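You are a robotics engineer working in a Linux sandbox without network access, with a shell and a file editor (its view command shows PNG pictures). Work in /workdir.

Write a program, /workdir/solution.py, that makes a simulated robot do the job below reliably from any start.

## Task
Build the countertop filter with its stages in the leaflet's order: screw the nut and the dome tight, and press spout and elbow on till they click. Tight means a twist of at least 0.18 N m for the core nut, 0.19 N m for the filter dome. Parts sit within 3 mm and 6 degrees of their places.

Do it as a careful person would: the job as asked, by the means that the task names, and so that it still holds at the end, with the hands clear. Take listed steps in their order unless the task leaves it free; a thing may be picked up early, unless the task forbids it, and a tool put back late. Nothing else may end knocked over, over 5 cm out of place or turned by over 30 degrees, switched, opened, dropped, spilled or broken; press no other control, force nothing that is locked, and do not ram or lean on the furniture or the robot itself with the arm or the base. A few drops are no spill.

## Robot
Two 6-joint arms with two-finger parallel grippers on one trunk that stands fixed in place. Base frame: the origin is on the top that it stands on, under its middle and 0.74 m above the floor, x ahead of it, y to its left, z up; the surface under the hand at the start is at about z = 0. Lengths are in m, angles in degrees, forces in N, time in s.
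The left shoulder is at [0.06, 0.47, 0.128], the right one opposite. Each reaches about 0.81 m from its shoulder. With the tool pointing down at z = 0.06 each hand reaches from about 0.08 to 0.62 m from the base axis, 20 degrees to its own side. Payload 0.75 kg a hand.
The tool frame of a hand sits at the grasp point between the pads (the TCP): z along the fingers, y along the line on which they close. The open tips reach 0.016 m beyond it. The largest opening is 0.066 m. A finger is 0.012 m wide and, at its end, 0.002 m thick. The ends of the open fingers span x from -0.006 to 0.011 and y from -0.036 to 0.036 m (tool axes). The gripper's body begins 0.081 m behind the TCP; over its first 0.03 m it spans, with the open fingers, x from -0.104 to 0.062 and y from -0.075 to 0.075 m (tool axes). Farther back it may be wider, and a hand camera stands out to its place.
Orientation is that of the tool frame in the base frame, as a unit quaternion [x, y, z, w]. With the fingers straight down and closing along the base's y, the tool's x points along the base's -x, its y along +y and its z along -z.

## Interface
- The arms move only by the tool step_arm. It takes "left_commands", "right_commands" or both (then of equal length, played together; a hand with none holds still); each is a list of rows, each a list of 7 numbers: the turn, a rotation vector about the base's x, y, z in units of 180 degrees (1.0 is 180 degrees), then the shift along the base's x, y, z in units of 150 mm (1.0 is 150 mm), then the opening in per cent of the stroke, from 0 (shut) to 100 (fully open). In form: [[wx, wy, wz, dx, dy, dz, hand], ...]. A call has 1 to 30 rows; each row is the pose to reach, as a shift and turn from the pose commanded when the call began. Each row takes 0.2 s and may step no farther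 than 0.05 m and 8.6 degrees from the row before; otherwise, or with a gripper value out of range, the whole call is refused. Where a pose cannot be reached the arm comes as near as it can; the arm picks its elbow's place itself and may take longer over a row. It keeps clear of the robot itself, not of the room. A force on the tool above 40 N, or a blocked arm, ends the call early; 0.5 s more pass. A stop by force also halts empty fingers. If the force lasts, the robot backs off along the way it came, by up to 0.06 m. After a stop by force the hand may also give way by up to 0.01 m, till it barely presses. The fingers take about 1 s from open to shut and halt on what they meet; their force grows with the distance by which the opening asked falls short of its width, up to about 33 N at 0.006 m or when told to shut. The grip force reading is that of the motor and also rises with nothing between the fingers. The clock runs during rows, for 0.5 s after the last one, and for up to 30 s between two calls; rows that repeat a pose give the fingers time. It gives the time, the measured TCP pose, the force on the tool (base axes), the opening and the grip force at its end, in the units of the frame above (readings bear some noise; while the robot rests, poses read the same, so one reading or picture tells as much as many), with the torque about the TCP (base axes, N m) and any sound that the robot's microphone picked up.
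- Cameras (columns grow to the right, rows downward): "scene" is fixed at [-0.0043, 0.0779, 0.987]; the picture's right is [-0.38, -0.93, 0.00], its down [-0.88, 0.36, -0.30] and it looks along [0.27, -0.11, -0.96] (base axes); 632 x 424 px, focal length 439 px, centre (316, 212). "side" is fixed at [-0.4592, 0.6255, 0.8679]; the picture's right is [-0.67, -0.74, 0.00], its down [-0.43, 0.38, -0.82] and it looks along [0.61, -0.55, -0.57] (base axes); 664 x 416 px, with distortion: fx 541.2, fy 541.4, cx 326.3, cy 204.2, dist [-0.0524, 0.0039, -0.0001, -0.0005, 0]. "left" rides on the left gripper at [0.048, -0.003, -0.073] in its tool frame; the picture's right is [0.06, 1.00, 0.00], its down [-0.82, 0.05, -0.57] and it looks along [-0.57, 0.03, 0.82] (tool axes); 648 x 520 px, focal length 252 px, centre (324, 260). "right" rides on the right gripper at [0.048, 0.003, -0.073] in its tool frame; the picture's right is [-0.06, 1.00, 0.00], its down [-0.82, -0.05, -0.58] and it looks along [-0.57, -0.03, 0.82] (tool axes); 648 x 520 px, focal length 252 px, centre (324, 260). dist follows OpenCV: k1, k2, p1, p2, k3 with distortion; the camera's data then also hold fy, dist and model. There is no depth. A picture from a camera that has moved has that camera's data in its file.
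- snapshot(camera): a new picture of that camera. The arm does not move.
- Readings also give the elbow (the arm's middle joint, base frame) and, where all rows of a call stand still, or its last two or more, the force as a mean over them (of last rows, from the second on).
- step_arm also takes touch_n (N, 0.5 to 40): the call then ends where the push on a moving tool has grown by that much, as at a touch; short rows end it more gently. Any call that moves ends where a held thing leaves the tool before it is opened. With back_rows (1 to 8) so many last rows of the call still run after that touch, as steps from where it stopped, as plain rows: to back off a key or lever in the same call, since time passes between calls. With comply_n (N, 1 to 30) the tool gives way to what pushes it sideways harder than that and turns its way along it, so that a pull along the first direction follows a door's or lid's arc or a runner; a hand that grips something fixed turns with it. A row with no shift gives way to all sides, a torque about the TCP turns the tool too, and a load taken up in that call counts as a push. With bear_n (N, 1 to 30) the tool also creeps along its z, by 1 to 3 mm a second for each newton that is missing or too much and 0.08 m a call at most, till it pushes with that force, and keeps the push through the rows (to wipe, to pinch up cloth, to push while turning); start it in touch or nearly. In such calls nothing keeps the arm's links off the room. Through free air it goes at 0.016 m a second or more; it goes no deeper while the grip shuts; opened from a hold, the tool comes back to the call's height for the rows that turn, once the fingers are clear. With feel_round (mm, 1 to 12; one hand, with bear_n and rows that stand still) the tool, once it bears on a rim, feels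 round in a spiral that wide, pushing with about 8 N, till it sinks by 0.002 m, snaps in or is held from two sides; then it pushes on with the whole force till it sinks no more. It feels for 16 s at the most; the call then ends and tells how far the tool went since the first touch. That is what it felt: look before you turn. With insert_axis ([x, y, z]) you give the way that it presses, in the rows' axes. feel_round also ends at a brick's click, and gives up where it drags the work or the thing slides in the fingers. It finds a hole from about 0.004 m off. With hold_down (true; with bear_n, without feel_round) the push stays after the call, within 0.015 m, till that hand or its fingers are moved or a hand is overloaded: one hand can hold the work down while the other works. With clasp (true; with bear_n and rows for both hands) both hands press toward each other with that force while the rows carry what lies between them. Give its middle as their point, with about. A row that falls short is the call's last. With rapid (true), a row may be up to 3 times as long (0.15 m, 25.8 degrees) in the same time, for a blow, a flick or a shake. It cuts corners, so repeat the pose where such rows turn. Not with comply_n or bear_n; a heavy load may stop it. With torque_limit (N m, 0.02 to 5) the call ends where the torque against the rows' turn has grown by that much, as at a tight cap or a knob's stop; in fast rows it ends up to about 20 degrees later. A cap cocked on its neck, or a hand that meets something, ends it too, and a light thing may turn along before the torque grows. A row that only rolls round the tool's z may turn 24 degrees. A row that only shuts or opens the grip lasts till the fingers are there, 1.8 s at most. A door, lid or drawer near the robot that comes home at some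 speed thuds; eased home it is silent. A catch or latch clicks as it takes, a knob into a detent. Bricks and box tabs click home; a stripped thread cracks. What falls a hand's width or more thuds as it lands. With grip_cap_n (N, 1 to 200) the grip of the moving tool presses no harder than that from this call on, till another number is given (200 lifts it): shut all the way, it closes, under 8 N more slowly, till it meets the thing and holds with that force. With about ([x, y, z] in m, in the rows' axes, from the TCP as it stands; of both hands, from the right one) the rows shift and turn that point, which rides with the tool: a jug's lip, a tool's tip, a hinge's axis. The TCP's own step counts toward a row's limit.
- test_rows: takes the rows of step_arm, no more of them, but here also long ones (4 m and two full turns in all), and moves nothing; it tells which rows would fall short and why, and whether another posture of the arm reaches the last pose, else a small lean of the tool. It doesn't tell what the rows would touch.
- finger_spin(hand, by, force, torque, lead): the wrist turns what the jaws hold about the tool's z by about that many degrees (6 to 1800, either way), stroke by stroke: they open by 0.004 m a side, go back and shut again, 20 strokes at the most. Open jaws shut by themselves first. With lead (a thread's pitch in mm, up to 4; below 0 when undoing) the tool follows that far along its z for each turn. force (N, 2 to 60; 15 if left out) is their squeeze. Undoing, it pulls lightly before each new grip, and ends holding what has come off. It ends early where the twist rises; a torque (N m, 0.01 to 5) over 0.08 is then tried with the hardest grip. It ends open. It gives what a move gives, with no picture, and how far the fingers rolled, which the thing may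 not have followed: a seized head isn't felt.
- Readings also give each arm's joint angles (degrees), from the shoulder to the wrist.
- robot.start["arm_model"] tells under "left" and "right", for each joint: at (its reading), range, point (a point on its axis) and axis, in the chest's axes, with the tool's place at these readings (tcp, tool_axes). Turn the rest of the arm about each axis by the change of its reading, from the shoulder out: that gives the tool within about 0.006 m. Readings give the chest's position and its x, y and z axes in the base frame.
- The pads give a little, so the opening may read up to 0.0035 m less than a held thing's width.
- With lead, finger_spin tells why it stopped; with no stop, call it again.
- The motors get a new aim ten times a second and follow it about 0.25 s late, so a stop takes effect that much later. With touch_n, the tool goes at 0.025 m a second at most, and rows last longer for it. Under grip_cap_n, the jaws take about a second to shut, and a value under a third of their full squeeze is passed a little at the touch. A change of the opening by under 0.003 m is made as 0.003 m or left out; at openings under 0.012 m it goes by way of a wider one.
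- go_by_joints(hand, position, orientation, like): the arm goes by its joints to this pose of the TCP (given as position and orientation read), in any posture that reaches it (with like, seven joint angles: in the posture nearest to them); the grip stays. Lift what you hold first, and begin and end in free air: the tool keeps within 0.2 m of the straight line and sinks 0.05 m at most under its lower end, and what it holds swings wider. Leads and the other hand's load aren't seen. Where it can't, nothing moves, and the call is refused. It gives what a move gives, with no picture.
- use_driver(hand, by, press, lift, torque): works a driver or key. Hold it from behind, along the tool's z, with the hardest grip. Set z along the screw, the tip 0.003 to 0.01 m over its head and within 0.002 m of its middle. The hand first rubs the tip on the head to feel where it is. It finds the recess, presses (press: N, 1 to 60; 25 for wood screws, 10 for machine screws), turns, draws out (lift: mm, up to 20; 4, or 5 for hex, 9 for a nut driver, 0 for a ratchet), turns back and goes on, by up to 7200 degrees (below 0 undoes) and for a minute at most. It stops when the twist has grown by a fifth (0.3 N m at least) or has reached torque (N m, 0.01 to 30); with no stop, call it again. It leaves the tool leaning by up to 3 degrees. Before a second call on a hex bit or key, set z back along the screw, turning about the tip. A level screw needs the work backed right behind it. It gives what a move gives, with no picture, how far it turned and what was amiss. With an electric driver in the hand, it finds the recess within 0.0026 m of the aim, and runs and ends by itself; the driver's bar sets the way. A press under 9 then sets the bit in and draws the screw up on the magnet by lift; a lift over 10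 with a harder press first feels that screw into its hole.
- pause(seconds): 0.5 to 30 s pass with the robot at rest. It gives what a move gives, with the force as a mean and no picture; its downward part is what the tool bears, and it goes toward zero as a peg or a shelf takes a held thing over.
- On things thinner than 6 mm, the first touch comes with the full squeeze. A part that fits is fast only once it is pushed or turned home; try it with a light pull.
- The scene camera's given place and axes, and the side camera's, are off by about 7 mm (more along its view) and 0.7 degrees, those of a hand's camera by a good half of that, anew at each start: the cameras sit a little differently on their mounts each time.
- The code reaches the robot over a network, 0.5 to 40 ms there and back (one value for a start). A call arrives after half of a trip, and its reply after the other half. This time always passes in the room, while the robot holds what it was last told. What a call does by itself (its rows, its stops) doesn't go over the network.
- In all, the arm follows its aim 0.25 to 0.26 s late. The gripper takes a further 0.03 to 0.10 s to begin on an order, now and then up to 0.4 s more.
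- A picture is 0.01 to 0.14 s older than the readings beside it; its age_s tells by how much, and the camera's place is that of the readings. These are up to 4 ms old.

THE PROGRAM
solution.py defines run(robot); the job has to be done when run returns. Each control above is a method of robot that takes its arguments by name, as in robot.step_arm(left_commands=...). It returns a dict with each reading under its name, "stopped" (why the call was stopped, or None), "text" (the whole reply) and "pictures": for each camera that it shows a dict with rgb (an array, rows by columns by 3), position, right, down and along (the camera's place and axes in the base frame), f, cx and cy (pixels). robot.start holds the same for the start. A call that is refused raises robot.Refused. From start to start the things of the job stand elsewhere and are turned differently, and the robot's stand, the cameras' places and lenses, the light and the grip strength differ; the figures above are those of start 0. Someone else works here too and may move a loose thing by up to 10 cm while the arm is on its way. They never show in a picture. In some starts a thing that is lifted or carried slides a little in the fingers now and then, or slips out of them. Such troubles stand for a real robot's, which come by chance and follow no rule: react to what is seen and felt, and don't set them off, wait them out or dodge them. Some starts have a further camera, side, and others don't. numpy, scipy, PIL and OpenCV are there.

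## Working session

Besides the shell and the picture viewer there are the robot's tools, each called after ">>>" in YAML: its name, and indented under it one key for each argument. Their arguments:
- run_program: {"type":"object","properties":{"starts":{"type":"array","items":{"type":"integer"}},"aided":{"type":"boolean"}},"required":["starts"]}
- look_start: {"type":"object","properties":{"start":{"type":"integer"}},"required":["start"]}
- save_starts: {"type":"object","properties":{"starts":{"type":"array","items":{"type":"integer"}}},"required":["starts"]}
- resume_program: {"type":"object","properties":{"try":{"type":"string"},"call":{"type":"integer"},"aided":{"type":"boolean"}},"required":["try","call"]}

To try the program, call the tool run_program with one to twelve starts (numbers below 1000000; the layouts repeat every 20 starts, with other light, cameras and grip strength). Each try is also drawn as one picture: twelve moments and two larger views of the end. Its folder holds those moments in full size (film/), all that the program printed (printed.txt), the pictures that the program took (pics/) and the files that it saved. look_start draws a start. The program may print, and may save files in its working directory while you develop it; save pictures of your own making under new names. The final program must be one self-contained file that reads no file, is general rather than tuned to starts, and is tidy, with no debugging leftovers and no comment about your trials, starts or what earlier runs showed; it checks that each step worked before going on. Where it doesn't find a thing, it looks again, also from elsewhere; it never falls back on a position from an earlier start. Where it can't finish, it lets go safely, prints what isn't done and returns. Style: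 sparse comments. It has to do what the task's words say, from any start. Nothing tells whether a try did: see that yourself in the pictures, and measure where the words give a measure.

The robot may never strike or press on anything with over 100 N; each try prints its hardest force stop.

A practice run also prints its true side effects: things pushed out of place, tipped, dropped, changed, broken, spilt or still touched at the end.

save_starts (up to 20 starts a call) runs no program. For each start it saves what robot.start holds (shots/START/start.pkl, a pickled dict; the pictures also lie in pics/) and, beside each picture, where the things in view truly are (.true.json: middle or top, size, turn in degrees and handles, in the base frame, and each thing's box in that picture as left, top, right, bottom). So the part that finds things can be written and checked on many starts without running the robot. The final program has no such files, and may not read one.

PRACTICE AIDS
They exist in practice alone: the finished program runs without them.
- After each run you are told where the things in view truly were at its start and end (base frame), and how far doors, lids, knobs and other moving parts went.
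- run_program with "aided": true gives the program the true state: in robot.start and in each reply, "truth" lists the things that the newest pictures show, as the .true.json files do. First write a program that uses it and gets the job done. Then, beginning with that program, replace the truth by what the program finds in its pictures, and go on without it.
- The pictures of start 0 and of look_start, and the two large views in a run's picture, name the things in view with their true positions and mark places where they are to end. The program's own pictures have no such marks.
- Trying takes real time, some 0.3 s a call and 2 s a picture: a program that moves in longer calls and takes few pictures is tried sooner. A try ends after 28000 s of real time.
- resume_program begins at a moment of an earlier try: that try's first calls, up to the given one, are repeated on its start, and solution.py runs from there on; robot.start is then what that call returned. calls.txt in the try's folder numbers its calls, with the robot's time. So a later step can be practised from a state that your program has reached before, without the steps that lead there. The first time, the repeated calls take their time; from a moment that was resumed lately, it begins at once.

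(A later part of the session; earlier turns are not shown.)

```bash
cd /workdir; ls; ls src tools exp runs 2>/dev/null; wc -l src/*; cat src/1_geometry.py src/2_shapes.py
```

```text
exp
pics
runs
shots
solution.py
src
start0
tools
v
exp:
base.py
e1.py
e2.py
e3.py
e4.py
id1.py
kin.py
s1.py
s2.py
s3.py
s4.py

runs:
002_start3
003_start3
004_start3
005_start0
005_start1
005_start16
005_start9
006_start0
007_start0
008_start1
009_start0
010_start0
011_start0
012_start0
013_start0
014_start0
015_start0
016_start0

src:
0_dev.txt
1_geometry.py
2_shapes.py
3_vision.py
4_arm.py
5_parts.py
6_job.py

tools:
an2.py
an2b.py
build.py
c1.py
c2.py
c3.py
c4.py
c5.py
c6.py
c7.py
c8.py
crop.py
dev.py
fitlib.py
lagan.py
logm.py
mont.py
s1.py
s2.py
s3.py
s4.py
s5.py
s6.py
shapefit.py
sim.py
stiff.py
t1.py
t2.py
t3.py
t4.py
t5.py
t6.py
t7.py
tr.py
truth.py
   57 src/0_dev.txt
   93 src/1_geometry.py
  165 src/2_shapes.py
  204 src/3_vision.py
  243 src/4_arm.py
   41 src/5_parts.py
  231 src/6_job.py
 1034 total
"""Builds the countertop filter: seal, five stages, plate, nut, dome, spout and inlet elbow.

Poses are 4 x 4 matrices in the base frame. Lengths are in m, angles in degrees.
"""
import itertools

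import cv2
import numpy as np
from scipy.optimize import least_squares
from scipy.spatial.transform import Rotation

X, Y, Z = np.eye(3)
ORIGIN = np.zeros(3)


class Trouble(Exception):
    """A step did not work out."""


def unit(v):
    return v / (np.linalg.norm(v, axis=-1, keepdims=True) + 1e-12)


def frame(position=ORIGIN, axes=np.eye(3)):
    position, axes = np.asarray(position, float), np.asarray(axes, float)
    pose = np.zeros(np.broadcast_shapes(position.shape[:-1], axes.shape[:-2]) + (4, 4))
    pose[..., :3, :3], pose[..., :3, 3], pose[..., 3, 3] = axes, position, 1
    return pose


def rotation(vector):
    vector = np.asarray(vector, float)
    matrices = Rotation.from_rotvec(vector.reshape(-1, 3)).as_matrix()
    return matrices.reshape(vector.shape[:-1] + (3, 3))


def turned(axis, degrees):
    return frame(ORIGIN, rotation(np.radians(degrees)[..., None] * axis))


def inverse(pose):
    return np.linalg.inv(pose)


def rotate(pose, vectors):
    return vectors @ np.swapaxes(pose[..., :3, :3], -1, -2)


def transform(pose, points):
    return rotate(pose, points) + pose[..., None, :3, 3]


def nudge(pose, change):
    """Turns a pose about its own origin by change[:3] (radians) and shifts it by change[3:]."""
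    change = np.asarray(change, float)
    return frame(pose[..., :3, 3] + change[..., 3:], rotation(change[..., :3]) @ pose[..., :3, :3])


def gap(a, b):
    """The change that nudges pose a onto pose b."""
    turn = b[..., :3, :3] @ np.swapaxes(a[..., :3, :3], -1, -2)
    vector = Rotation.from_matrix(turn.reshape(-1, 3, 3)).as_rotvec().reshape(turn.shape[:-1])
    return np.concatenate([vector, b[..., :3, 3] - a[..., :3, 3]], -1)


def raised(pose, height):
    return frame(height * Z) @ pose


def heading(vector):
    return np.degrees(np.arctan2(vector[..., 1], vector[..., 0]))


def angle(a, b):
    return np.degrees(np.arccos(np.clip((unit(a) * unit(b)).sum(-1), -1, 1)))


def wrap(degrees):
    return (degrees + 180) % 360 - 180


def upright(position, yaw=0.0):
    return frame(position) @ turned(Z, yaw)


def pointing(position, yaw, lean):
    """A tool pose with the fingers down, leant so that they point along yaw with the camera low."""
    return upright(position, yaw) @ turned(Y, 180.0 - np.asarray(lean))


def spread(turn, shift):
    """Standard deviations of a pose, from degrees and millimetres (one number or three)."""
    return np.r_[np.radians(turn) * np.ones(3), np.asarray(shift) / 1000 * np.ones(3)]


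# Colours as log(R/G), log(B/G), log(G), each with its tolerance.
COLOURS = {
    'red': ((0.87, -0.03, 4.5), (0.22, 0.1, 0.6)),
    'white': ((-0.02, -0.01, 5.5), (0.07, 0.08, 0.35)),
    'gold': ((0.15, -0.56, 5.2), (0.09, 0.16, 0.5)),
    'black': ((-0.06, 0.04, 4.25), (0.08, 0.09, 0.4)),
    'pink': ((0.33, -0.03, 4.95), (0.1, 0.08, 0.5)),
    'green': ((-0.35, -0.24, 5.2), (0.11, 0.1, 0.45)),
    'grey': ((-0.08, 0.05, 4.9), (0.07, 0.08, 0.4)),
    'yellow': ((0.14, -1.1, 5.1), (0.12, 0.3, 0.6)),
    'blue': ((-0.55, 0.6, 4.4), (0.28, 0.25, 0.8)),
    'orange': ((0.7, -0.75, 4.6), (0.22, 0.25, 0.6)),
}


def spokes(axis, count):
    first = unit(np.cross(axis, Y if abs(axis[1]) < 0.9 else X))
    a = np.linspace(0, 2 * np.pi, count, endpoint=False)[:, None]
    return np.cos(a) * first + np.sin(a) * np.cross(axis, first)


class Shape:
    """What a thing looks like: edges, coloured spots, and cylinders that hide what is behind.

    An edge sample shows while both of its normals face the camera. With a radius, it stands for
    the outline of a round bar along its tangent.
    """

    def __init__(self):
        self.edges = np.zeros((0, 13))
        self.spots = {}
        self.solids = []

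    def edge(self, points, tangents, radius=0.0, normal=ORIGIN, other=ORIGIN):
        columns = np.broadcast_arrays(points, tangents, normal, other)
        self.edges = np.r_[self.edges, np.c_[np.hstack(columns), np.full(len(points), radius)]]

    def rim(self, centre, radius, count, face=1, wall=0):
        """A level circle, seen from above (or below) and, with wall, only its near or far half."""
        out = spokes(Z, count)
        self.edge(centre + radius * out, np.cross(Z, out), 0.0, face * Z, wall * out)
        return self

    def bar(self, points, radius):
        tangents = unit(np.gradient(points, axis=0))
        self.edge(points, tangents, radius)
        self.edge(points, -tangents, radius)
        return self

    def paint(self, colour, points, normals):
        spots = np.hstack(np.broadcast_arrays(points, normals))
        self.spots[colour] = np.r_[self.spots.get(colour, np.zeros((0, 6))), spots]

    def lathe(self, profile, count):
        """The outline of a body that is round about z, from its profile: (radius, height) going up."""
        profile = np.array([(0, profile[0][1]), *profile, (0, profile[-1][1])])
        normals, out = unit(np.diff(profile, axis=0))[:, ::-1] * [1, -1], spokes(Z, count)
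        faces = [radial * out + axial * Z for radial, axial in normals]
        for (radius, height), below, above in zip(profile[1:], faces, faces[1:]):
            for sign in (1, -1):
                self.edge(radius * out + height * Z, np.cross(Z, out), 0.0, sign * below, -sign * above)
        radius, widest = profile[:, 0].max(), profile[profile[:, 0] == profile[:, 0].max(), 1]
        a, b = widest.min() * Z, widest.max() * Z
        if (along := round(count * (b - a)[2] / radius / 6)) > 1:
            self.bar(np.linspace(a, b, along + 2)[1:-1], radius)
        return self

    def fill(self, colour, low, high, radius):
        """Makes a cylinder about z solid and paints it."""
        self.paint(colour, high * Z + 0.65 * radius * spokes(Z, 10), Z)
        self.paint(colour, low * Z + 0.65 * radius * spokes(Z, 10), -Z)
        if high - low > 0.4 * radius:
            self.paint(colour, (low + high) / 2 * Z + radius * spokes(Z, 8), spokes(Z, 8))
        self.solids.append((low * Z, high * Z, radius))
        return self

    def add(self, other, pose):
        e = other.edges
        turned_columns = [rotate(pose, e[:, k:k + 3]) for k in (3, 6, 9)]
        self.edges = np.r_[self.edges, np.hstack([transform(pose, e[:, :3]), *turned_columns, e[:, 12:]])]
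        for colour, spots in other.spots.items():
            self.paint(colour, transform(pose, spots[:, :3]), rotate(pose, spots[:, 3:]))
        self.solids += [(*transform(pose, np.array([a, b])), r) for a, b, r in other.solids]
        return self


def washer_shape(colour, radius, height):
    chamfer, hole = 0.0005, 0.0064
    inner = radius - chamfer
    shape = Shape().lathe([(inner, 0), (radius, chamfer), (radius, height - chamfer), (inner, height)], 48)
    shape.rim(height * Z, inner, 24, wall=1).rim(height * Z, hole, 24).rim(ORIGIN, hole, 12, -1)
    return shape.fill(colour, 0, height, inner)


def stage_shape(colour):
    shape = Shape().rim(0.02 * Z, 0.022, 48).rim(0.02 * Z, 0.0065, 24).rim(ORIGIN, 0.022, 42, wall=1)
    shape.rim(ORIGIN, 0.022, 42, -1).bar(np.linspace(0.004 * Z, 0.016 * Z, 5), 0.0215)
    return shape.fill(colour, 0, 0.02, 0.022)


def nut_shape():
    shape = Shape().rim(0.014 * Z, 0.01385, 48).rim(0.014 * Z, 0.0041, 24).rim(0.0042 * Z, 0.01385, 36, wall=1)
    return shape.fill('yellow', 0, 0.014, 0.0135)


SLAB_TOP, BOSS_TOP, STUD_TOP, COLLAR_TOP, NIPPLE_TOP = 0.024, 0.0366, 0.164, 0.0294, 0.0433
OUTLET, INLET = np.array([0.062, -0.02, 0]), np.array([-0.062, 0.02, 0])


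def base_shape():
    shape, fillet, corner = Shape(), 0.0026, 0.0257
    centres = np.array([[1, 1, 0], [-1, 1, 0], [-1, -1, 0], [1, -1, 0]]) * [0.085 - corner, 0.06 - corner, 0]
    for k, centre in enumerate(centres):
        side = np.linspace(centre, centres[(k + 1) % 4], 14 if k % 2 else 24)
        a = np.radians(90 * k + np.r_[np.linspace(10, 80, 6), np.full(len(side), 90)])
        out = np.c_[np.cos(a), np.sin(a), 0 * a]
        points = np.r_[np.tile(centre, (6, 1)), side] + (corner - fillet) * out
        shape.edge(points + (SLAB_TOP - fillet) * Z, np.cross(Z, out), fillet, Z, -out)
        shape.edge(points + (0.0022 + fillet) * Z, np.cross(Z, out), fillet, Z, out)
        shape.paint('white', np.array([centre, centre * [0.4, 1.3, 1]]) + SLAB_TOP * Z, Z)
    shape.rim(BOSS_TOP * Z, 0.025, 30)
    shape.rim(SLAB_TOP * Z, 0.025, 30, wall=1)
    shape.bar(np.linspace(0.06 * Z, 0.144 * Z, 16), 0.0058)
    shape.bar(np.linspace(0.151 * Z, 0.161 * Z, 6), 0.0037)
    shape.rim(STUD_TOP * Z, 0.0032, 14, wall=-1)
    shape.solids += [(SLAB_TOP * Z, BOSS_TOP * Z, 0.025), (BOSS_TOP * Z, 0.147 * Z, 0.0058)]
    for port, colour in ((OUTLET, 'blue'), (INLET, 'orange')):
        shape.rim(port + COLLAR_TOP * Z, 0.0104, 20, wall=-1)
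        shape.rim(port + SLAB_TOP * Z, 0.0104, 20, wall=1)
        shape.rim(port + NIPPLE_TOP * Z, 0.0026, 10)
        shape.paint(colour, port + COLLAR_TOP * Z + 0.0075 * spokes(Z, 6), Z)
    return shape


def dome_shape():
    shape = Shape().lathe([(0.029, 0), (0.029, 0.0175)], 42).rim(0.0175 * Z, 0.0253, 36)
    shape.paint('blue', 0.009 * Z + 0.029 * spokes(Z, 16), spokes(Z, 16))
    shape.lathe([(0.0289, 0.1448), (0.0289, 0.1592), (0.0254, 0.163)], 42).fill('blue', 0.1448, 0.163, 0.0254)
    return shape.bar(np.linspace(0.03 * Z, 0.135 * Z, 12), 0.0289)


def tube_shape(d=(0.0047, 0.1106, 0.0282, 0.097)):
    """The spout's hook reaches along -y."""
    a = np.radians(np.linspace(0, 180, 24))[:, None]
    hook = d[1] * Z + d[2] * (np.sin(a) * Z + (np.cos(a) - 1) * Y)
    tail = np.linspace(hook[-1], hook[-1] * Y + d[3] * Z, 4)[1:]
    shape = Shape().bar(np.r_[np.linspace(0.042 * Z, d[1] * Z, 18, endpoint=False), hook, tail], d[0])
    return shape.rim(0.034 * Z, 0.008, 16).rim(0.032 * Z, 0.01, 16, wall=1)


def socket_shape():
    return Shape().lathe([(0.014, 0), (0.014, 0.0275)], 36)


def elbow_shape():
    """The branch points along -x."""
    shape = Shape().lathe([(0.0077, 0), (0.01, 0.0023), (0.01, 0.032), (0.008, 0.034)], 30)
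    shape.rim(0.034 * Z, 0.008, 16, wall=1).fill('orange', 0, 0.034, 0.009)
    branch = Shape().rim(0.0255 * Z, 0.0096, 24).rim(0.0255 * Z, 0.0096, 24, -1, 1)
    branch.rim(0.0282 * Z, 0.0077, 24).rim(0.0282 * Z, 0.005, 14).bar(np.linspace(0.011 * Z, 0.023 * Z, 7), 0.0096)
    branch.paint('orange', 0.017 * Z + 0.0096 * spokes(Z, 12), spokes(Z, 12))
    branch.solids += [(ORIGIN, 0.0255 * Z, 0.0096), (ORIGIN, 0.0282 * Z, 0.0077)]
    return shape.add(branch, frame(0.0232 * Z) @ turned(Y, -90))
```

```bash
cd /workdir; cat src/3_vision.py src/4_arm.py
```

```text
class View:
    """One picture, with the pose of its camera (x right, y down, z along)."""

    def __init__(self, picture):
        axes = np.c_[picture['right'], picture['down'], picture['along']]
        self.place = frame(picture['position'], Rotation.from_matrix(axes).as_matrix())
        self.focal, self.centre = picture['f'], np.array([picture['cx'], picture['cy']]) - 0.5
        self.image = cv2.GaussianBlur(picture['rgb'].astype(np.float32), (0, 0), 0.7)
        self.free = np.zeros(self.image.shape[:2], bool)
        self.free[4:-4, 4:-4] = True
        self.cache = {}

    def pixels(self, points):
        """Projects points that are given in the camera's own frame."""
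        return points[..., :2] / np.maximum(points[..., 2:], 1e-3) * self.focal + self.centre

    def project(self, points):
        return self.pixels(transform(inverse(self.place), points))

    def index(self, pixels):
        rows, columns = self.free.shape
        return (np.clip(pixels[..., 1] + 0.5, 0, rows - 1).astype(int),
                np.clip(pixels[..., 0] + 0.5, 0, columns - 1).astype(int))

    def cover(self, points, margin=3):
        """Leaves out the part of the picture that lies behind the hull of these points."""
        mask = np.zeros(self.free.shape, np.uint8)
        hull = cv2.convexHull(np.clip(self.project(points), -5000, 5000).astype(np.int32))
        cv2.fillConvexPoly(mask, hull, 1)
        self.free &= cv2.dilate(mask, np.ones((2 * margin + 1,) * 2, np.uint8)) == 0

    def edge_field(self, blur):
        """Edge strength (0 to 1) times the unit number at twice the angle of the edge's normal."""
        if blur not in self.cache:
            smooth = cv2.GaussianBlur(self.image, (0, 0), blur)
            slope = cv2.Sobel(smooth, cv2.CV_32F, 1, 0) + 1j * cv2.Sobel(smooth, cv2.CV_32F, 0, 1)
            field = (slope ** 2).sum(2) * (blur * 0.31 / (smooth.mean(2) + 25)) ** 2
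            self.cache[blur] = (field / (np.abs(field) + 0.02)).astype(np.complex64)
        return self.cache[blur]

    def likeness(self, colour):
        if colour not in self.cache:
            red, green, blue = np.moveaxis(np.log(cv2.GaussianBlur(self.image, (0, 0), 1.0) + 10), 2, 0)
            mean, tolerance = np.float32(COLOURS[colour])
            off = (np.dstack([red - green, blue - green, green]) - mean) / tolerance
            self.cache[colour] = 1 / (1 + (off ** 2).sum(2) / 6) ** 3
        return self.cache[colour]


def outline(edges, local):
    """Edge points, normals of their planes of sight and visibility, in the camera's frame."""
    points = transform(local, edges[:, :3])
    across = unit(np.cross(points, rotate(local, edges[:, 3:6])))
    sight = unit(points)
    facing = points[..., 2] > 0.015
    for normal in (edges[:, 6:9], edges[:, 9:12]):
        facing &= (rotate(local, normal) * sight).sum(-1) < 0.96 - np.linalg.norm(normal, axis=1)
    sine = np.minimum(edges[:, 12:] / np.linalg.norm(points, axis=-1, keepdims=True), 0.9)
    return points + edges[:, 12:] * (across * np.sqrt(1 - sine ** 2) - sight * sine), across, facing


def hidden(points, eye, solids):
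    steps = np.r_[0.002:0.02:0.002, 0.02:0.16:0.004][:, None, None]
    samples = points + steps * unit(eye - points)
    behind = np.zeros(len(points), bool)
    for a, b, radius in solids:
        axis = unit(b - a)
        along = (samples - a) @ axis
        aside = np.linalg.norm(samples - a - along[..., None] * axis, axis=-1)
        behind |= ((along > 3e-4) & (along < np.linalg.norm(b - a) - 3e-4) & (aside < radius - 6e-4)).any(0)
    return behind


def colour_match(view, shape, poses):
    local = (inverse(view.place) @ poses).astype(np.float32)
    total = np.ones(len(poses))
    for colour, spots in shape.spots.items():
        points = transform(local, spots[:, :3])
        at = view.index(view.pixels(points))
        seen = ((rotate(local, spots[:, 3:]) * unit(points)).sum(-1) < -0.15) & view.free[at]
        total *= ((view.likeness(colour)[at] * seen).sum(1) + 0.25) / (seen.sum(1) + 1)
    return total ** (1 / max(len(shape.spots), 1))


def edge_match(view, edges, poses, blur):
    scores = []
    for chunk in np.array_split(poses, 1 + len(poses) * len(edges) // 200000):
        points, across, facing = outline(edges.astype(np.float32), (inverse(view.place) @ chunk).astype(np.float32))
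        at = view.index(view.pixels(points))
        normal = unit(across[..., :2])
        agree = (view.edge_field(blur)[at] * (normal[..., 0] - 1j * normal[..., 1]) ** 2).real
        seen = facing & view.free[at]
        scores.append((agree * seen).sum(1) / np.maximum(seen.sum(1), 0.5 * facing.sum(1) + 1))
    return np.maximum(np.concatenate(scores), 0)


def match(views, shape, poses, size, samples=100):
    """How well each of the poses fits the pictures, overlooking errors of about this size."""
    total = np.zeros(len(poses))
    for view in views:
        shown = outline(shape.edges, inverse(view.place) @ poses[::1 + len(poses) // 12])[2].any(0)
        edges = np.random.default_rng(0).permutation(shape.edges[shown])[:samples]
        distance = np.linalg.norm(poses[:, :3, 3].mean(0) - view.place[:3, 3])
        blur = float(np.clip(np.round(size * view.focal / distance), 1, 5))
        colour = colour_match(view, shape, poses)
        likely = colour > 0.35 * colour.max()
        total[likely] += edge_match(view, edges, poses[likely], blur) * colour[likely]
    return total / len(views)


def search(views, shape, guess, sigma, count=1500):
    """The best pose about a guess, by random sampling in rounds that narrow down."""
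    random = np.random.default_rng(0)
    changes = np.zeros((1, 6))
    for scale, size in ((1, 0.002), (0.4, 0.0013), (0.15, 0.0007)):
        trials = changes[random.integers(len(changes), size=count)] + scale * random.normal(size=(count, 6))
        trials = np.r_[changes, trials]
        scores = match(views, shape, nudge(guess, trials * sigma), size) * np.exp(-0.01 * (trials ** 2).sum(1))
        changes = trials[np.argsort(-scores)[:8]]
    return nudge(guess, changes[0] * sigma)


def nearest_edges(view, pixels, normals, width):
    """Offsets along the normals to the most likely edges, and those edges' contrast."""
    steps = np.arange(-width - 1.5, width + 1.6, 0.5)
    profile = 0
    for aside in (-1, 0, 1):
        grid = pixels[:, None] + steps[:, None] * normals[:, None] + aside * normals[:, None, ::-1] * [1, -1]
        profile += cv2.remap(view.image, grid.astype(np.float32), None, cv2.INTER_CUBIC,
                             borderMode=cv2.BORDER_REPLICATE) / 3
    slope = np.linalg.norm(profile[:, 2:] - profile[:, :-2], axis=2) / (profile.mean((1, 2))[:, None] + 25)
    before, here, after, steps = slope[:, :-2], slope[:, 1:-1], slope[:, 2:], steps[2:-2]
    merit = ((here >= before) & (here > after)) * np.sqrt(here) * np.exp(-0.5 * (steps / width) ** 2)
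    best = np.arange(len(pixels)), merit.argmax(1)
    bend = np.minimum(before[best] - 2 * here[best] + after[best], -1e-9)
    offsets = steps[best[1]] + np.clip(0.25 * (before[best] - after[best]) / bend, -0.5, 0.5)
    return offsets, here[best] * (merit[best] > 0)


class Fit:
    """A pose drawn onto the edges in the pictures; quality is the share of edges that were found."""

    def __init__(self, views, shape, start, sigma, prior=None, widths=(5, 3, 2, 2)):
        prior = start if prior is None else prior
        self.pose, self.quality, self.count, self.information = start, 0.0, 0, np.diag(sigma ** -2.0)
        for width in widths:
            rows = [row for view in views if (row := self.measure(view, shape, width))]
            if not rows:
                return
            slopes, offsets, weights = map(np.concatenate, zip(*rows))
            slopes, change = slopes * sigma, np.zeros(6)
            for k in range(6):
                scale = max(0.4, 0.5 * width * 0.7 ** k)
                robust = weights / (1 + ((offsets - slopes @ change) / scale) ** 2) ** 2 / 0.36
                normal = slopes.T @ (slopes * robust[:, None]) + np.eye(6)
                change = np.linalg.solve(normal, slopes.T @ (robust * offsets) + gap(self.pose, prior) / sigma)
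            self.pose = nudge(self.pose, change * sigma)
        self.count = len(offsets)
        self.quality = np.mean((np.abs(offsets - slopes @ change) < 1.0) & (weights > 0.08))
        self.information = normal / np.outer(sigma, sigma)
        self.colour = max(colour_match(view, shape, self.pose[None])[0] for view in views)

    def measure(self, view, shape, width):
        local = inverse(view.place) @ self.pose
        points, across, seen = outline(shape.edges, local)
        pixels = view.pixels(points)
        seen &= view.free[view.index(pixels)]
        seen[seen] = ~hidden(transform(inverse(local), points[seen]), inverse(local)[:3, 3], shape.solids)
        if not seen.any():
            return None
        points, across = points[seen], across[seen]
        offsets, contrast = nearest_edges(view, pixels[seen], unit(across[:, :2]), width)
        gain = view.focal / points[:, 2] / np.linalg.norm(across[:, :2], axis=1)
        pull = rotate(view.place, across * gain[:, None])
        arms = transform(view.place, points) - self.pose[:3, 3]
        self.marks = getattr(self, 'marks', {}); self.marks[id(view)] = pixels[seen], offsets, contrast  #D
        return np.c_[np.cross(arms, pull), pull], offsets, np.clip(contrast / 0.12, 0, 1) ** 2


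def refine(views, shape, guess, sigma):
    return Fit(views, shape, search(views, shape, guess, sigma), sigma, guess)


def scan(view, shape, low, high, height, yaws, step, keep=4):
    """The best upright poses, well apart, of a thing that stands in this rectangle."""
    xs, ys = np.meshgrid(np.arange(low[0], high[0], step), np.arange(low[1], high[1], step))
    places = np.c_[xs.ravel(), ys.ravel(), np.full(xs.size, height)]
    middle = shape.edges[:, :3].mean(0)[2] * Z
    places = places[view.free[view.index(view.project(places + middle))]]
    if not len(places):
        return []
    poses = np.concatenate([upright(places, yaw) for yaw in yaws])
    if shape.spots:
        colour = np.concatenate([colour_match(view, shape, c) for c in np.array_split(poses, 1 + len(poses) // 20000)])
        poses = poses[np.argsort(-colour)[:20000]]
    scores = match([view], shape, poses, step / 2, 110)
    found = []
    while len(found) < keep and scores.max() > 0:
        best = poses[scores.argmax()]
        found.append((scores.max(), best))
        scores[np.linalg.norm(poses[:, :3, 3] - best[:3, 3], axis=1) < 0.02] = 0
    return found


FULL_OPENING = 0.066

# Corners of a finger as its camera sees them: both sides of the tip, the inner and the outer root.
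FINGER = np.array([[0.0087, 0.0004, 0.017], [-0.0011, 0.0, 0.0157], [-0.0229, 0.006, -0.0438], [0.0162, 0.0186, -0.0219]])


def finger_corners(opening):
    return [(FINGER + opening / 2 * Y) * [1, side, 1] for side in (1, -1)]


def fingers_shape(opening):
    shape = Shape()
    for a, b, c, d in finger_corners(opening):
        for start, end, count, low, high in ((a, b, 6, 0.2, 0.8), (b, c, 20, 0.05, 0.95), (d, a, 16, 0.25, 0.95)):
            shape.edge(start + np.linspace(low, high, count)[:, None] * (end - start), unit(end - start))
    return shape


def block(low, high, step=0.012):
    axes = [np.linspace(a, b, int((b - a) / step) + 2) for a, b in zip(low, high)]
    points = np.stack(np.meshgrid(*axes), -1).reshape(-1, 3)
    return points[((points == low) | (points == high)).any(1)]


HAND_BODY = np.concatenate([
    block((-0.025, -0.075, -0.095), (0.025, 0.075, -0.07)),
    block((-0.035, -0.04, -0.24), (0.035, 0.04, -0.095), 0.02),
    block((-0.11, -0.027, -0.145), (-0.035, 0.027, -0.096)),
    block((0.04, -0.02, -0.105), (0.068, 0.02, -0.066))])


def hand_points(opening):
    """Points on the hand's surface in the tool frame, for keeping clear of things."""
    tip = np.array([[-0.003, 0, 0.016], [0.008, 0, 0.016], [-0.003, 0.002, 0.016], [0.008, 0.002, 0.016]])
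    root = np.array([[-0.025, 0.004, -0.045], [0.025, 0.004, -0.045], [-0.022, 0.022, -0.045], [0.022, 0.022, -0.045]])
    finger = np.concatenate([*np.linspace(tip, root, 7), root - 0.015 * Z]) + opening / 2 * Y
    return np.r_[HAND_BODY, finger, finger * [1, -1, 1]]


class Arm:
    """One arm. Its poses are true ones: the readings, corrected by what its camera has shown."""

    JOINTS = [0, 1, 3, 4, 5, 6]
    SLACK = np.array([0.3, 0.65, 0.3, 0.1, 0.05, 0.15])
    STIFFNESS = np.array([4, 4, 4.5, 1.7, 1.7, 1.0])

    def __init__(self, robot, side):
        self.robot, self.side = robot, side
        start = robot.start
        model, chest = start['arm_model'][side], np.array(start['chest position'])
        self.at, self.limits, self.points, axes = (
            np.array(model[key])[self.JOINTS] for key in ('at', 'range', 'point', 'axis'))
        self.points, self.axes = self.points + chest, unit(axes)
        self.shoulder = self.points[1]
        self.home = frame(model['tcp'] + chest, Rotation.from_matrix(np.transpose(model['tool_axes'])).as_matrix())
        self.zero, self.offset = np.zeros(6), np.zeros(3)
        self.lead, self.strain = np.zeros(6), np.zeros(6)
        self.opening = FULL_OPENING
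        self.read(start)
        hand = np.sign(self.shoulder[1])
        self.given_mount = self.mount = (upright([0.0478, -0.0029 * hand, -0.0727], 176.6 * hand)
                                         @ turned(Y, 35.1) @ turned(Z, -90))

    def chain(self, joints):
        """The tool's pose as it would be read, and a point and the direction of each joint's axis."""
        turns = rotation(self.axes * np.radians(joints - self.at)[..., None])
        links = frame(self.points - (turns @ self.points[..., None])[..., 0], turns)
        frames = np.stack(list(itertools.accumulate(np.moveaxis(links, -3, 0), np.matmul)), -3)
        points = transform(frames, self.points[:, None])[..., 0, :]
        return frames[..., -1, :, :] @ self.home, points, rotate(frames, self.axes[:, None])[..., 0, :]

    def unchain(self, pose, joints):
        joints = joints + np.zeros(pose.shape[:-2] + (6,))
        for _ in range(20):
            reached, points, axes = self.chain(joints)
            error = gap(reached, pose)
            if np.abs(error).max() < 1e-5:
                break
            slopes = np.concatenate([axes, np.cross(axes, reached[..., None, :3, 3] - points)], -1)
            step = np.linalg.solve(slopes @ np.swapaxes(slopes, -1, -2) + 1e-6 * np.eye(6), slopes @ error[..., None])
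            step = np.degrees(step[..., 0])
            joints = joints + step / np.maximum(1, np.abs(step).max(-1, keepdims=True) / 25)
        return joints, np.abs(error).max(-1) < 1e-4

    def tool_at(self, joints):
        return self.chain(joints + self.zero)[0] @ frame(self.offset)

    @property
    def tool(self):
        return self.tool_at(self.joints)

    def solve(self, tool, seed=None):
        """Joint angles for tool poses, and the degrees left to the nearest limit (below 0: out of reach)."""
        if seed is None:
            swing = heading(tool[..., :3, 3] - 0.2 * tool[..., :3, 2] - self.shoulder)
            swing = swing - heading(self.points[4] - self.shoulder)
            roll = heading(tool[..., :3, 1]) - heading(self.home[:3, 1]) - swing
            seed = np.zeros(swing.shape + (6,)) + [0, 10, 80, 0, 70, 0]
            for joint, turn in ((0, swing), (5, roll)):
                seed[..., joint] = wrap(self.at[joint] + turn * np.sign(self.axes[joint, 2]))
        joints, found = self.unchain(tool @ frame(-self.offset), seed + self.zero)
        joints = wrap(joints - self.zero)
        room = np.minimum(joints - self.limits[:, 0], self.limits[:, 1] - joints).min(-1)
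        return joints, np.where(found, np.minimum(room, joints[..., 4] - 8), -1)

    def read(self, reply):
        side = self.side
        self.reply = reply
        self.reading = frame(reply[side + '_position'], Rotation.from_quat(reply[side + '_orientation']).as_matrix())
        self.joints = self.unchain(self.reading, np.array(reply[side + '_joint angles'])[self.JOINTS])[0]
        self.force, self.width = np.array(reply[side + '_force']), reply[side + '_opening']
        return reply

    def call(self, rows, **options):
        rows = [[*change[:3] / np.pi, *change[3:] / 0.15, 100 * self.opening / FULL_OPENING] for change in rows]
        return self.read(self.robot.step_arm(**{self.side + '_commands': np.array(rows).tolist()}, **options))

    def give(self, joints):
        """Degrees that the joints give for each newton with which the tool pushes down."""
        pose, points, axes = self.chain(joints)
        return -np.cross(axes, pose[..., None, :3, 3] - points)[..., 2] / self.STIFFNESS

    @property
    def push(self):
        """The force with which the tool pushes down, from how far it is held back."""
        give = self.give(self.joints)
        return (self.strain * self.STIFFNESS) @ give / ((give * self.STIFFNESS) @ give)

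    def follow(self, path, push=None, rest=1, **options):
        """Moves through these joint angles, leading each joint by its friction. Returns why it stopped, if so.

        With push, the tool is in touch, and the joints are also led by what they give under that force.
        """
        for part in np.array_split(path, 1 + (len(path) - 1) // 29):
            before, held, lead, commands = self.joints, self.joints, self.lead, []
            for joints, share in zip(part, np.linspace(0, 1, len(part) + 1)[1:]):
                way = np.sign(joints - held) * (np.abs(joints - held) > np.where((joints - held) * lead > 0, 0.02, 0.1))
                lead = np.where(way != 0, way * np.maximum(way * lead, self.SLACK), lead)
                held = np.where(way != 0, joints, held)
                commands.append(held + lead + (1 - share) * self.strain + share * (push or 0) * self.give(held))
            origin = self.chain(before + self.lead + self.strain)[0]
            rows = gap(origin, self.chain(np.array(commands + commands[-1:] * rest))[0])
            reply = self.call(rows, **options)
            stopped = reply['stopped'] or next((key for key in reply if 'out of reach' in key), None)
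            if stopped:
                self.lead, self.strain = np.zeros(6), np.zeros(6)
                return stopped
            self.lead = np.clip(lead, -self.SLACK, self.SLACK)
            self.strain = commands[-1] - self.lead - self.joints
            if push is None:
                stuck = np.abs(self.joints - before) < 0.08
                self.lead, self.strain = self.lead + stuck * np.clip(self.strain, -self.SLACK, self.SLACK), np.zeros(6)
        return None

    def straight(self, tool, step=0.02, **options):
        change = gap(self.tool, tool)
        count = 2 + int(max(np.linalg.norm(change[3:]) / step, np.linalg.norm(change[:3]) / 0.08,
                            abs(self.push - (options.get('push') or 0)) / 4))
        path, room = self.solve(nudge(self.tool, np.linspace(0, change, count + 1)[1:]), self.joints)
        if room.min() < 0:
            raise Trouble(f'the {self.side} arm cannot reach that far')
        return self.follow(path, **options)

    def swing_path(self, start, goal):
        probes = self.tool_at(np.linspace(start, goal, 9))
        change = np.linalg.norm(gap(probes[:-1], probes[1:]).reshape(-1, 2, 3), axis=2).max(0) * 8
        return np.linspace(start, goal, 2 + int(max(change[0] / 0.115, change[1] / 0.032)))[1:]

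    def settle(self, tool, aside=0.0008, height=0.003, turn=0.6):
        """Corrects what is out of tolerance and leaves the rest, as each reversal of a joint stirs up new errors."""
        for tries in range(6):
            error = gap(self.tool, tool)
            wrong = [np.degrees(np.linalg.norm(error[:3])) > turn, np.linalg.norm(error[3:5]) > aside, abs(error[5]) > height]
            if not any(wrong):
                break
            if stopped := self.straight(nudge(self.tool, error * np.repeat(wrong, (3, 2, 1))), 0.012, rest=0):
                raise Trouble(f'the {self.side} arm was stopped: {stopped}')
        log('   settle', tries, 1000 * gap(self.tool, tool)[3:], np.degrees(gap(self.tool, tool)[:3]))  #D

    def lower(self, tool, most, step=0.015):
        """Lowers the tool straight down to a pose, pushing with up to so many newtons. Returns the height left."""
        for _ in range(40):
            left, push = self.tool[2, 3] - tool[2, 3], max(self.push, 0)
            log('   lower', 1000 * left, 'push %.1f' % self.push, 1000 * gap(self.tool, tool)[3:5], np.degrees(gap(self.tool, tool)[:3]), self.force, 1000 * self.width)  #D
            if left < 0.001 or push > most - 1:
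                break
            give = self.give(self.joints)
            softness = np.radians((give * self.STIFFNESS) @ give)
            stride = min(step, left, (most - push) * softness / 2 + 0.002)
            push = min(push + 2.5 * (push > 3), most - stride / softness) if push > 1.5 else 0
            if stopped := self.straight(raised(tool, left - stride), 0.006, push=max(push, 0), rest=0):
                raise Trouble(f'the {self.side} arm was stopped: {stopped}')
        return left

    def grip(self, opening, force=200):
        self.opening = opening
        self.call(np.zeros((1, 6)), grip_cap_n=force)

    def look(self):
        picture = self.robot.snapshot(camera=self.side)['pictures'][self.side]
        view = View(picture)
        self.joints = self.unchain(view.place @ inverse(self.given_mount), self.joints)[0]
        view.joints, view.place = self.joints, self.mount
        view.bare = view.free.copy()
        for corners in finger_corners(self.width):
            side = np.sign(corners[3, 1]) * Y
            view.cover(np.r_[corners, corners[2:] + 0.03 * side - 0.02 * Z, corners[2:] - 0.03 * Z])
        view.place = self.tool @ self.mount
        return view

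    def find_mount(self):
        """Measures where the camera sits on the hand, from the open fingers."""
        view = self.look()
        view.place, view.free = np.eye(4), view.bare
        guess, shape = inverse(self.given_mount), fingers_shape(self.width)
        start = search([view], shape, guess, spread(0.3, (3, 4, 7)), 6000)
        fit = Fit([view], shape, start, spread(0.3, 4), guess)
        note('mount', view, fit, 1000 * gap(self.given_mount, inverse(fit.pose))[3:])  #D
        if fit.quality > 0.8:
            self.mount = inverse(fit.pose)
        return fit.quality > 0.8

    def calibrate(self, sightings):
        """Finds the joints' zero errors from sightings of the filter base; returns its pose and the misfits."""
        joints = np.array([view.joints for view, _ in sightings])
        seen = np.array([inverse(view.place) @ fit.pose for view, fit in sightings])
        weights = np.array([np.linalg.inv(np.linalg.cholesky(
            4 * np.linalg.inv(fit.information) + np.diag(spread(0.12, 0.4) ** 2))) for _, fit in sightings])
        prior = np.array([0.5, 0.8, 0.8, 2, 2, 2.5, 0.0015, 0.0015, 0.0015])

        def misfit(x):
            self.zero, self.offset = x[:6] * prior[:6], x[6:9] * prior[6:]
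            base = upright([x[9] / 1000, x[10] / 1000, 0], x[11])
            errors = gap(self.tool_at(joints) @ self.mount @ seen, base)
            return np.r_[(weights @ errors[..., None]).ravel(), x[:9]]

        first = sightings[0][1].pose
        x = least_squares(misfit, np.r_[np.zeros(9), 1000 * first[:2, 3], heading(first[:, 0])], loss='soft_l1').x
        misfits = np.linalg.norm(misfit(x)[:-9].reshape(-1, 6), axis=1)
        log('calibrated', self.side, self.zero, 1000 * self.offset, 'base', x[9:], 'misfit', misfits)  #D
        return upright([x[9] / 1000, x[10] / 1000, 0], x[11]), misfits
```

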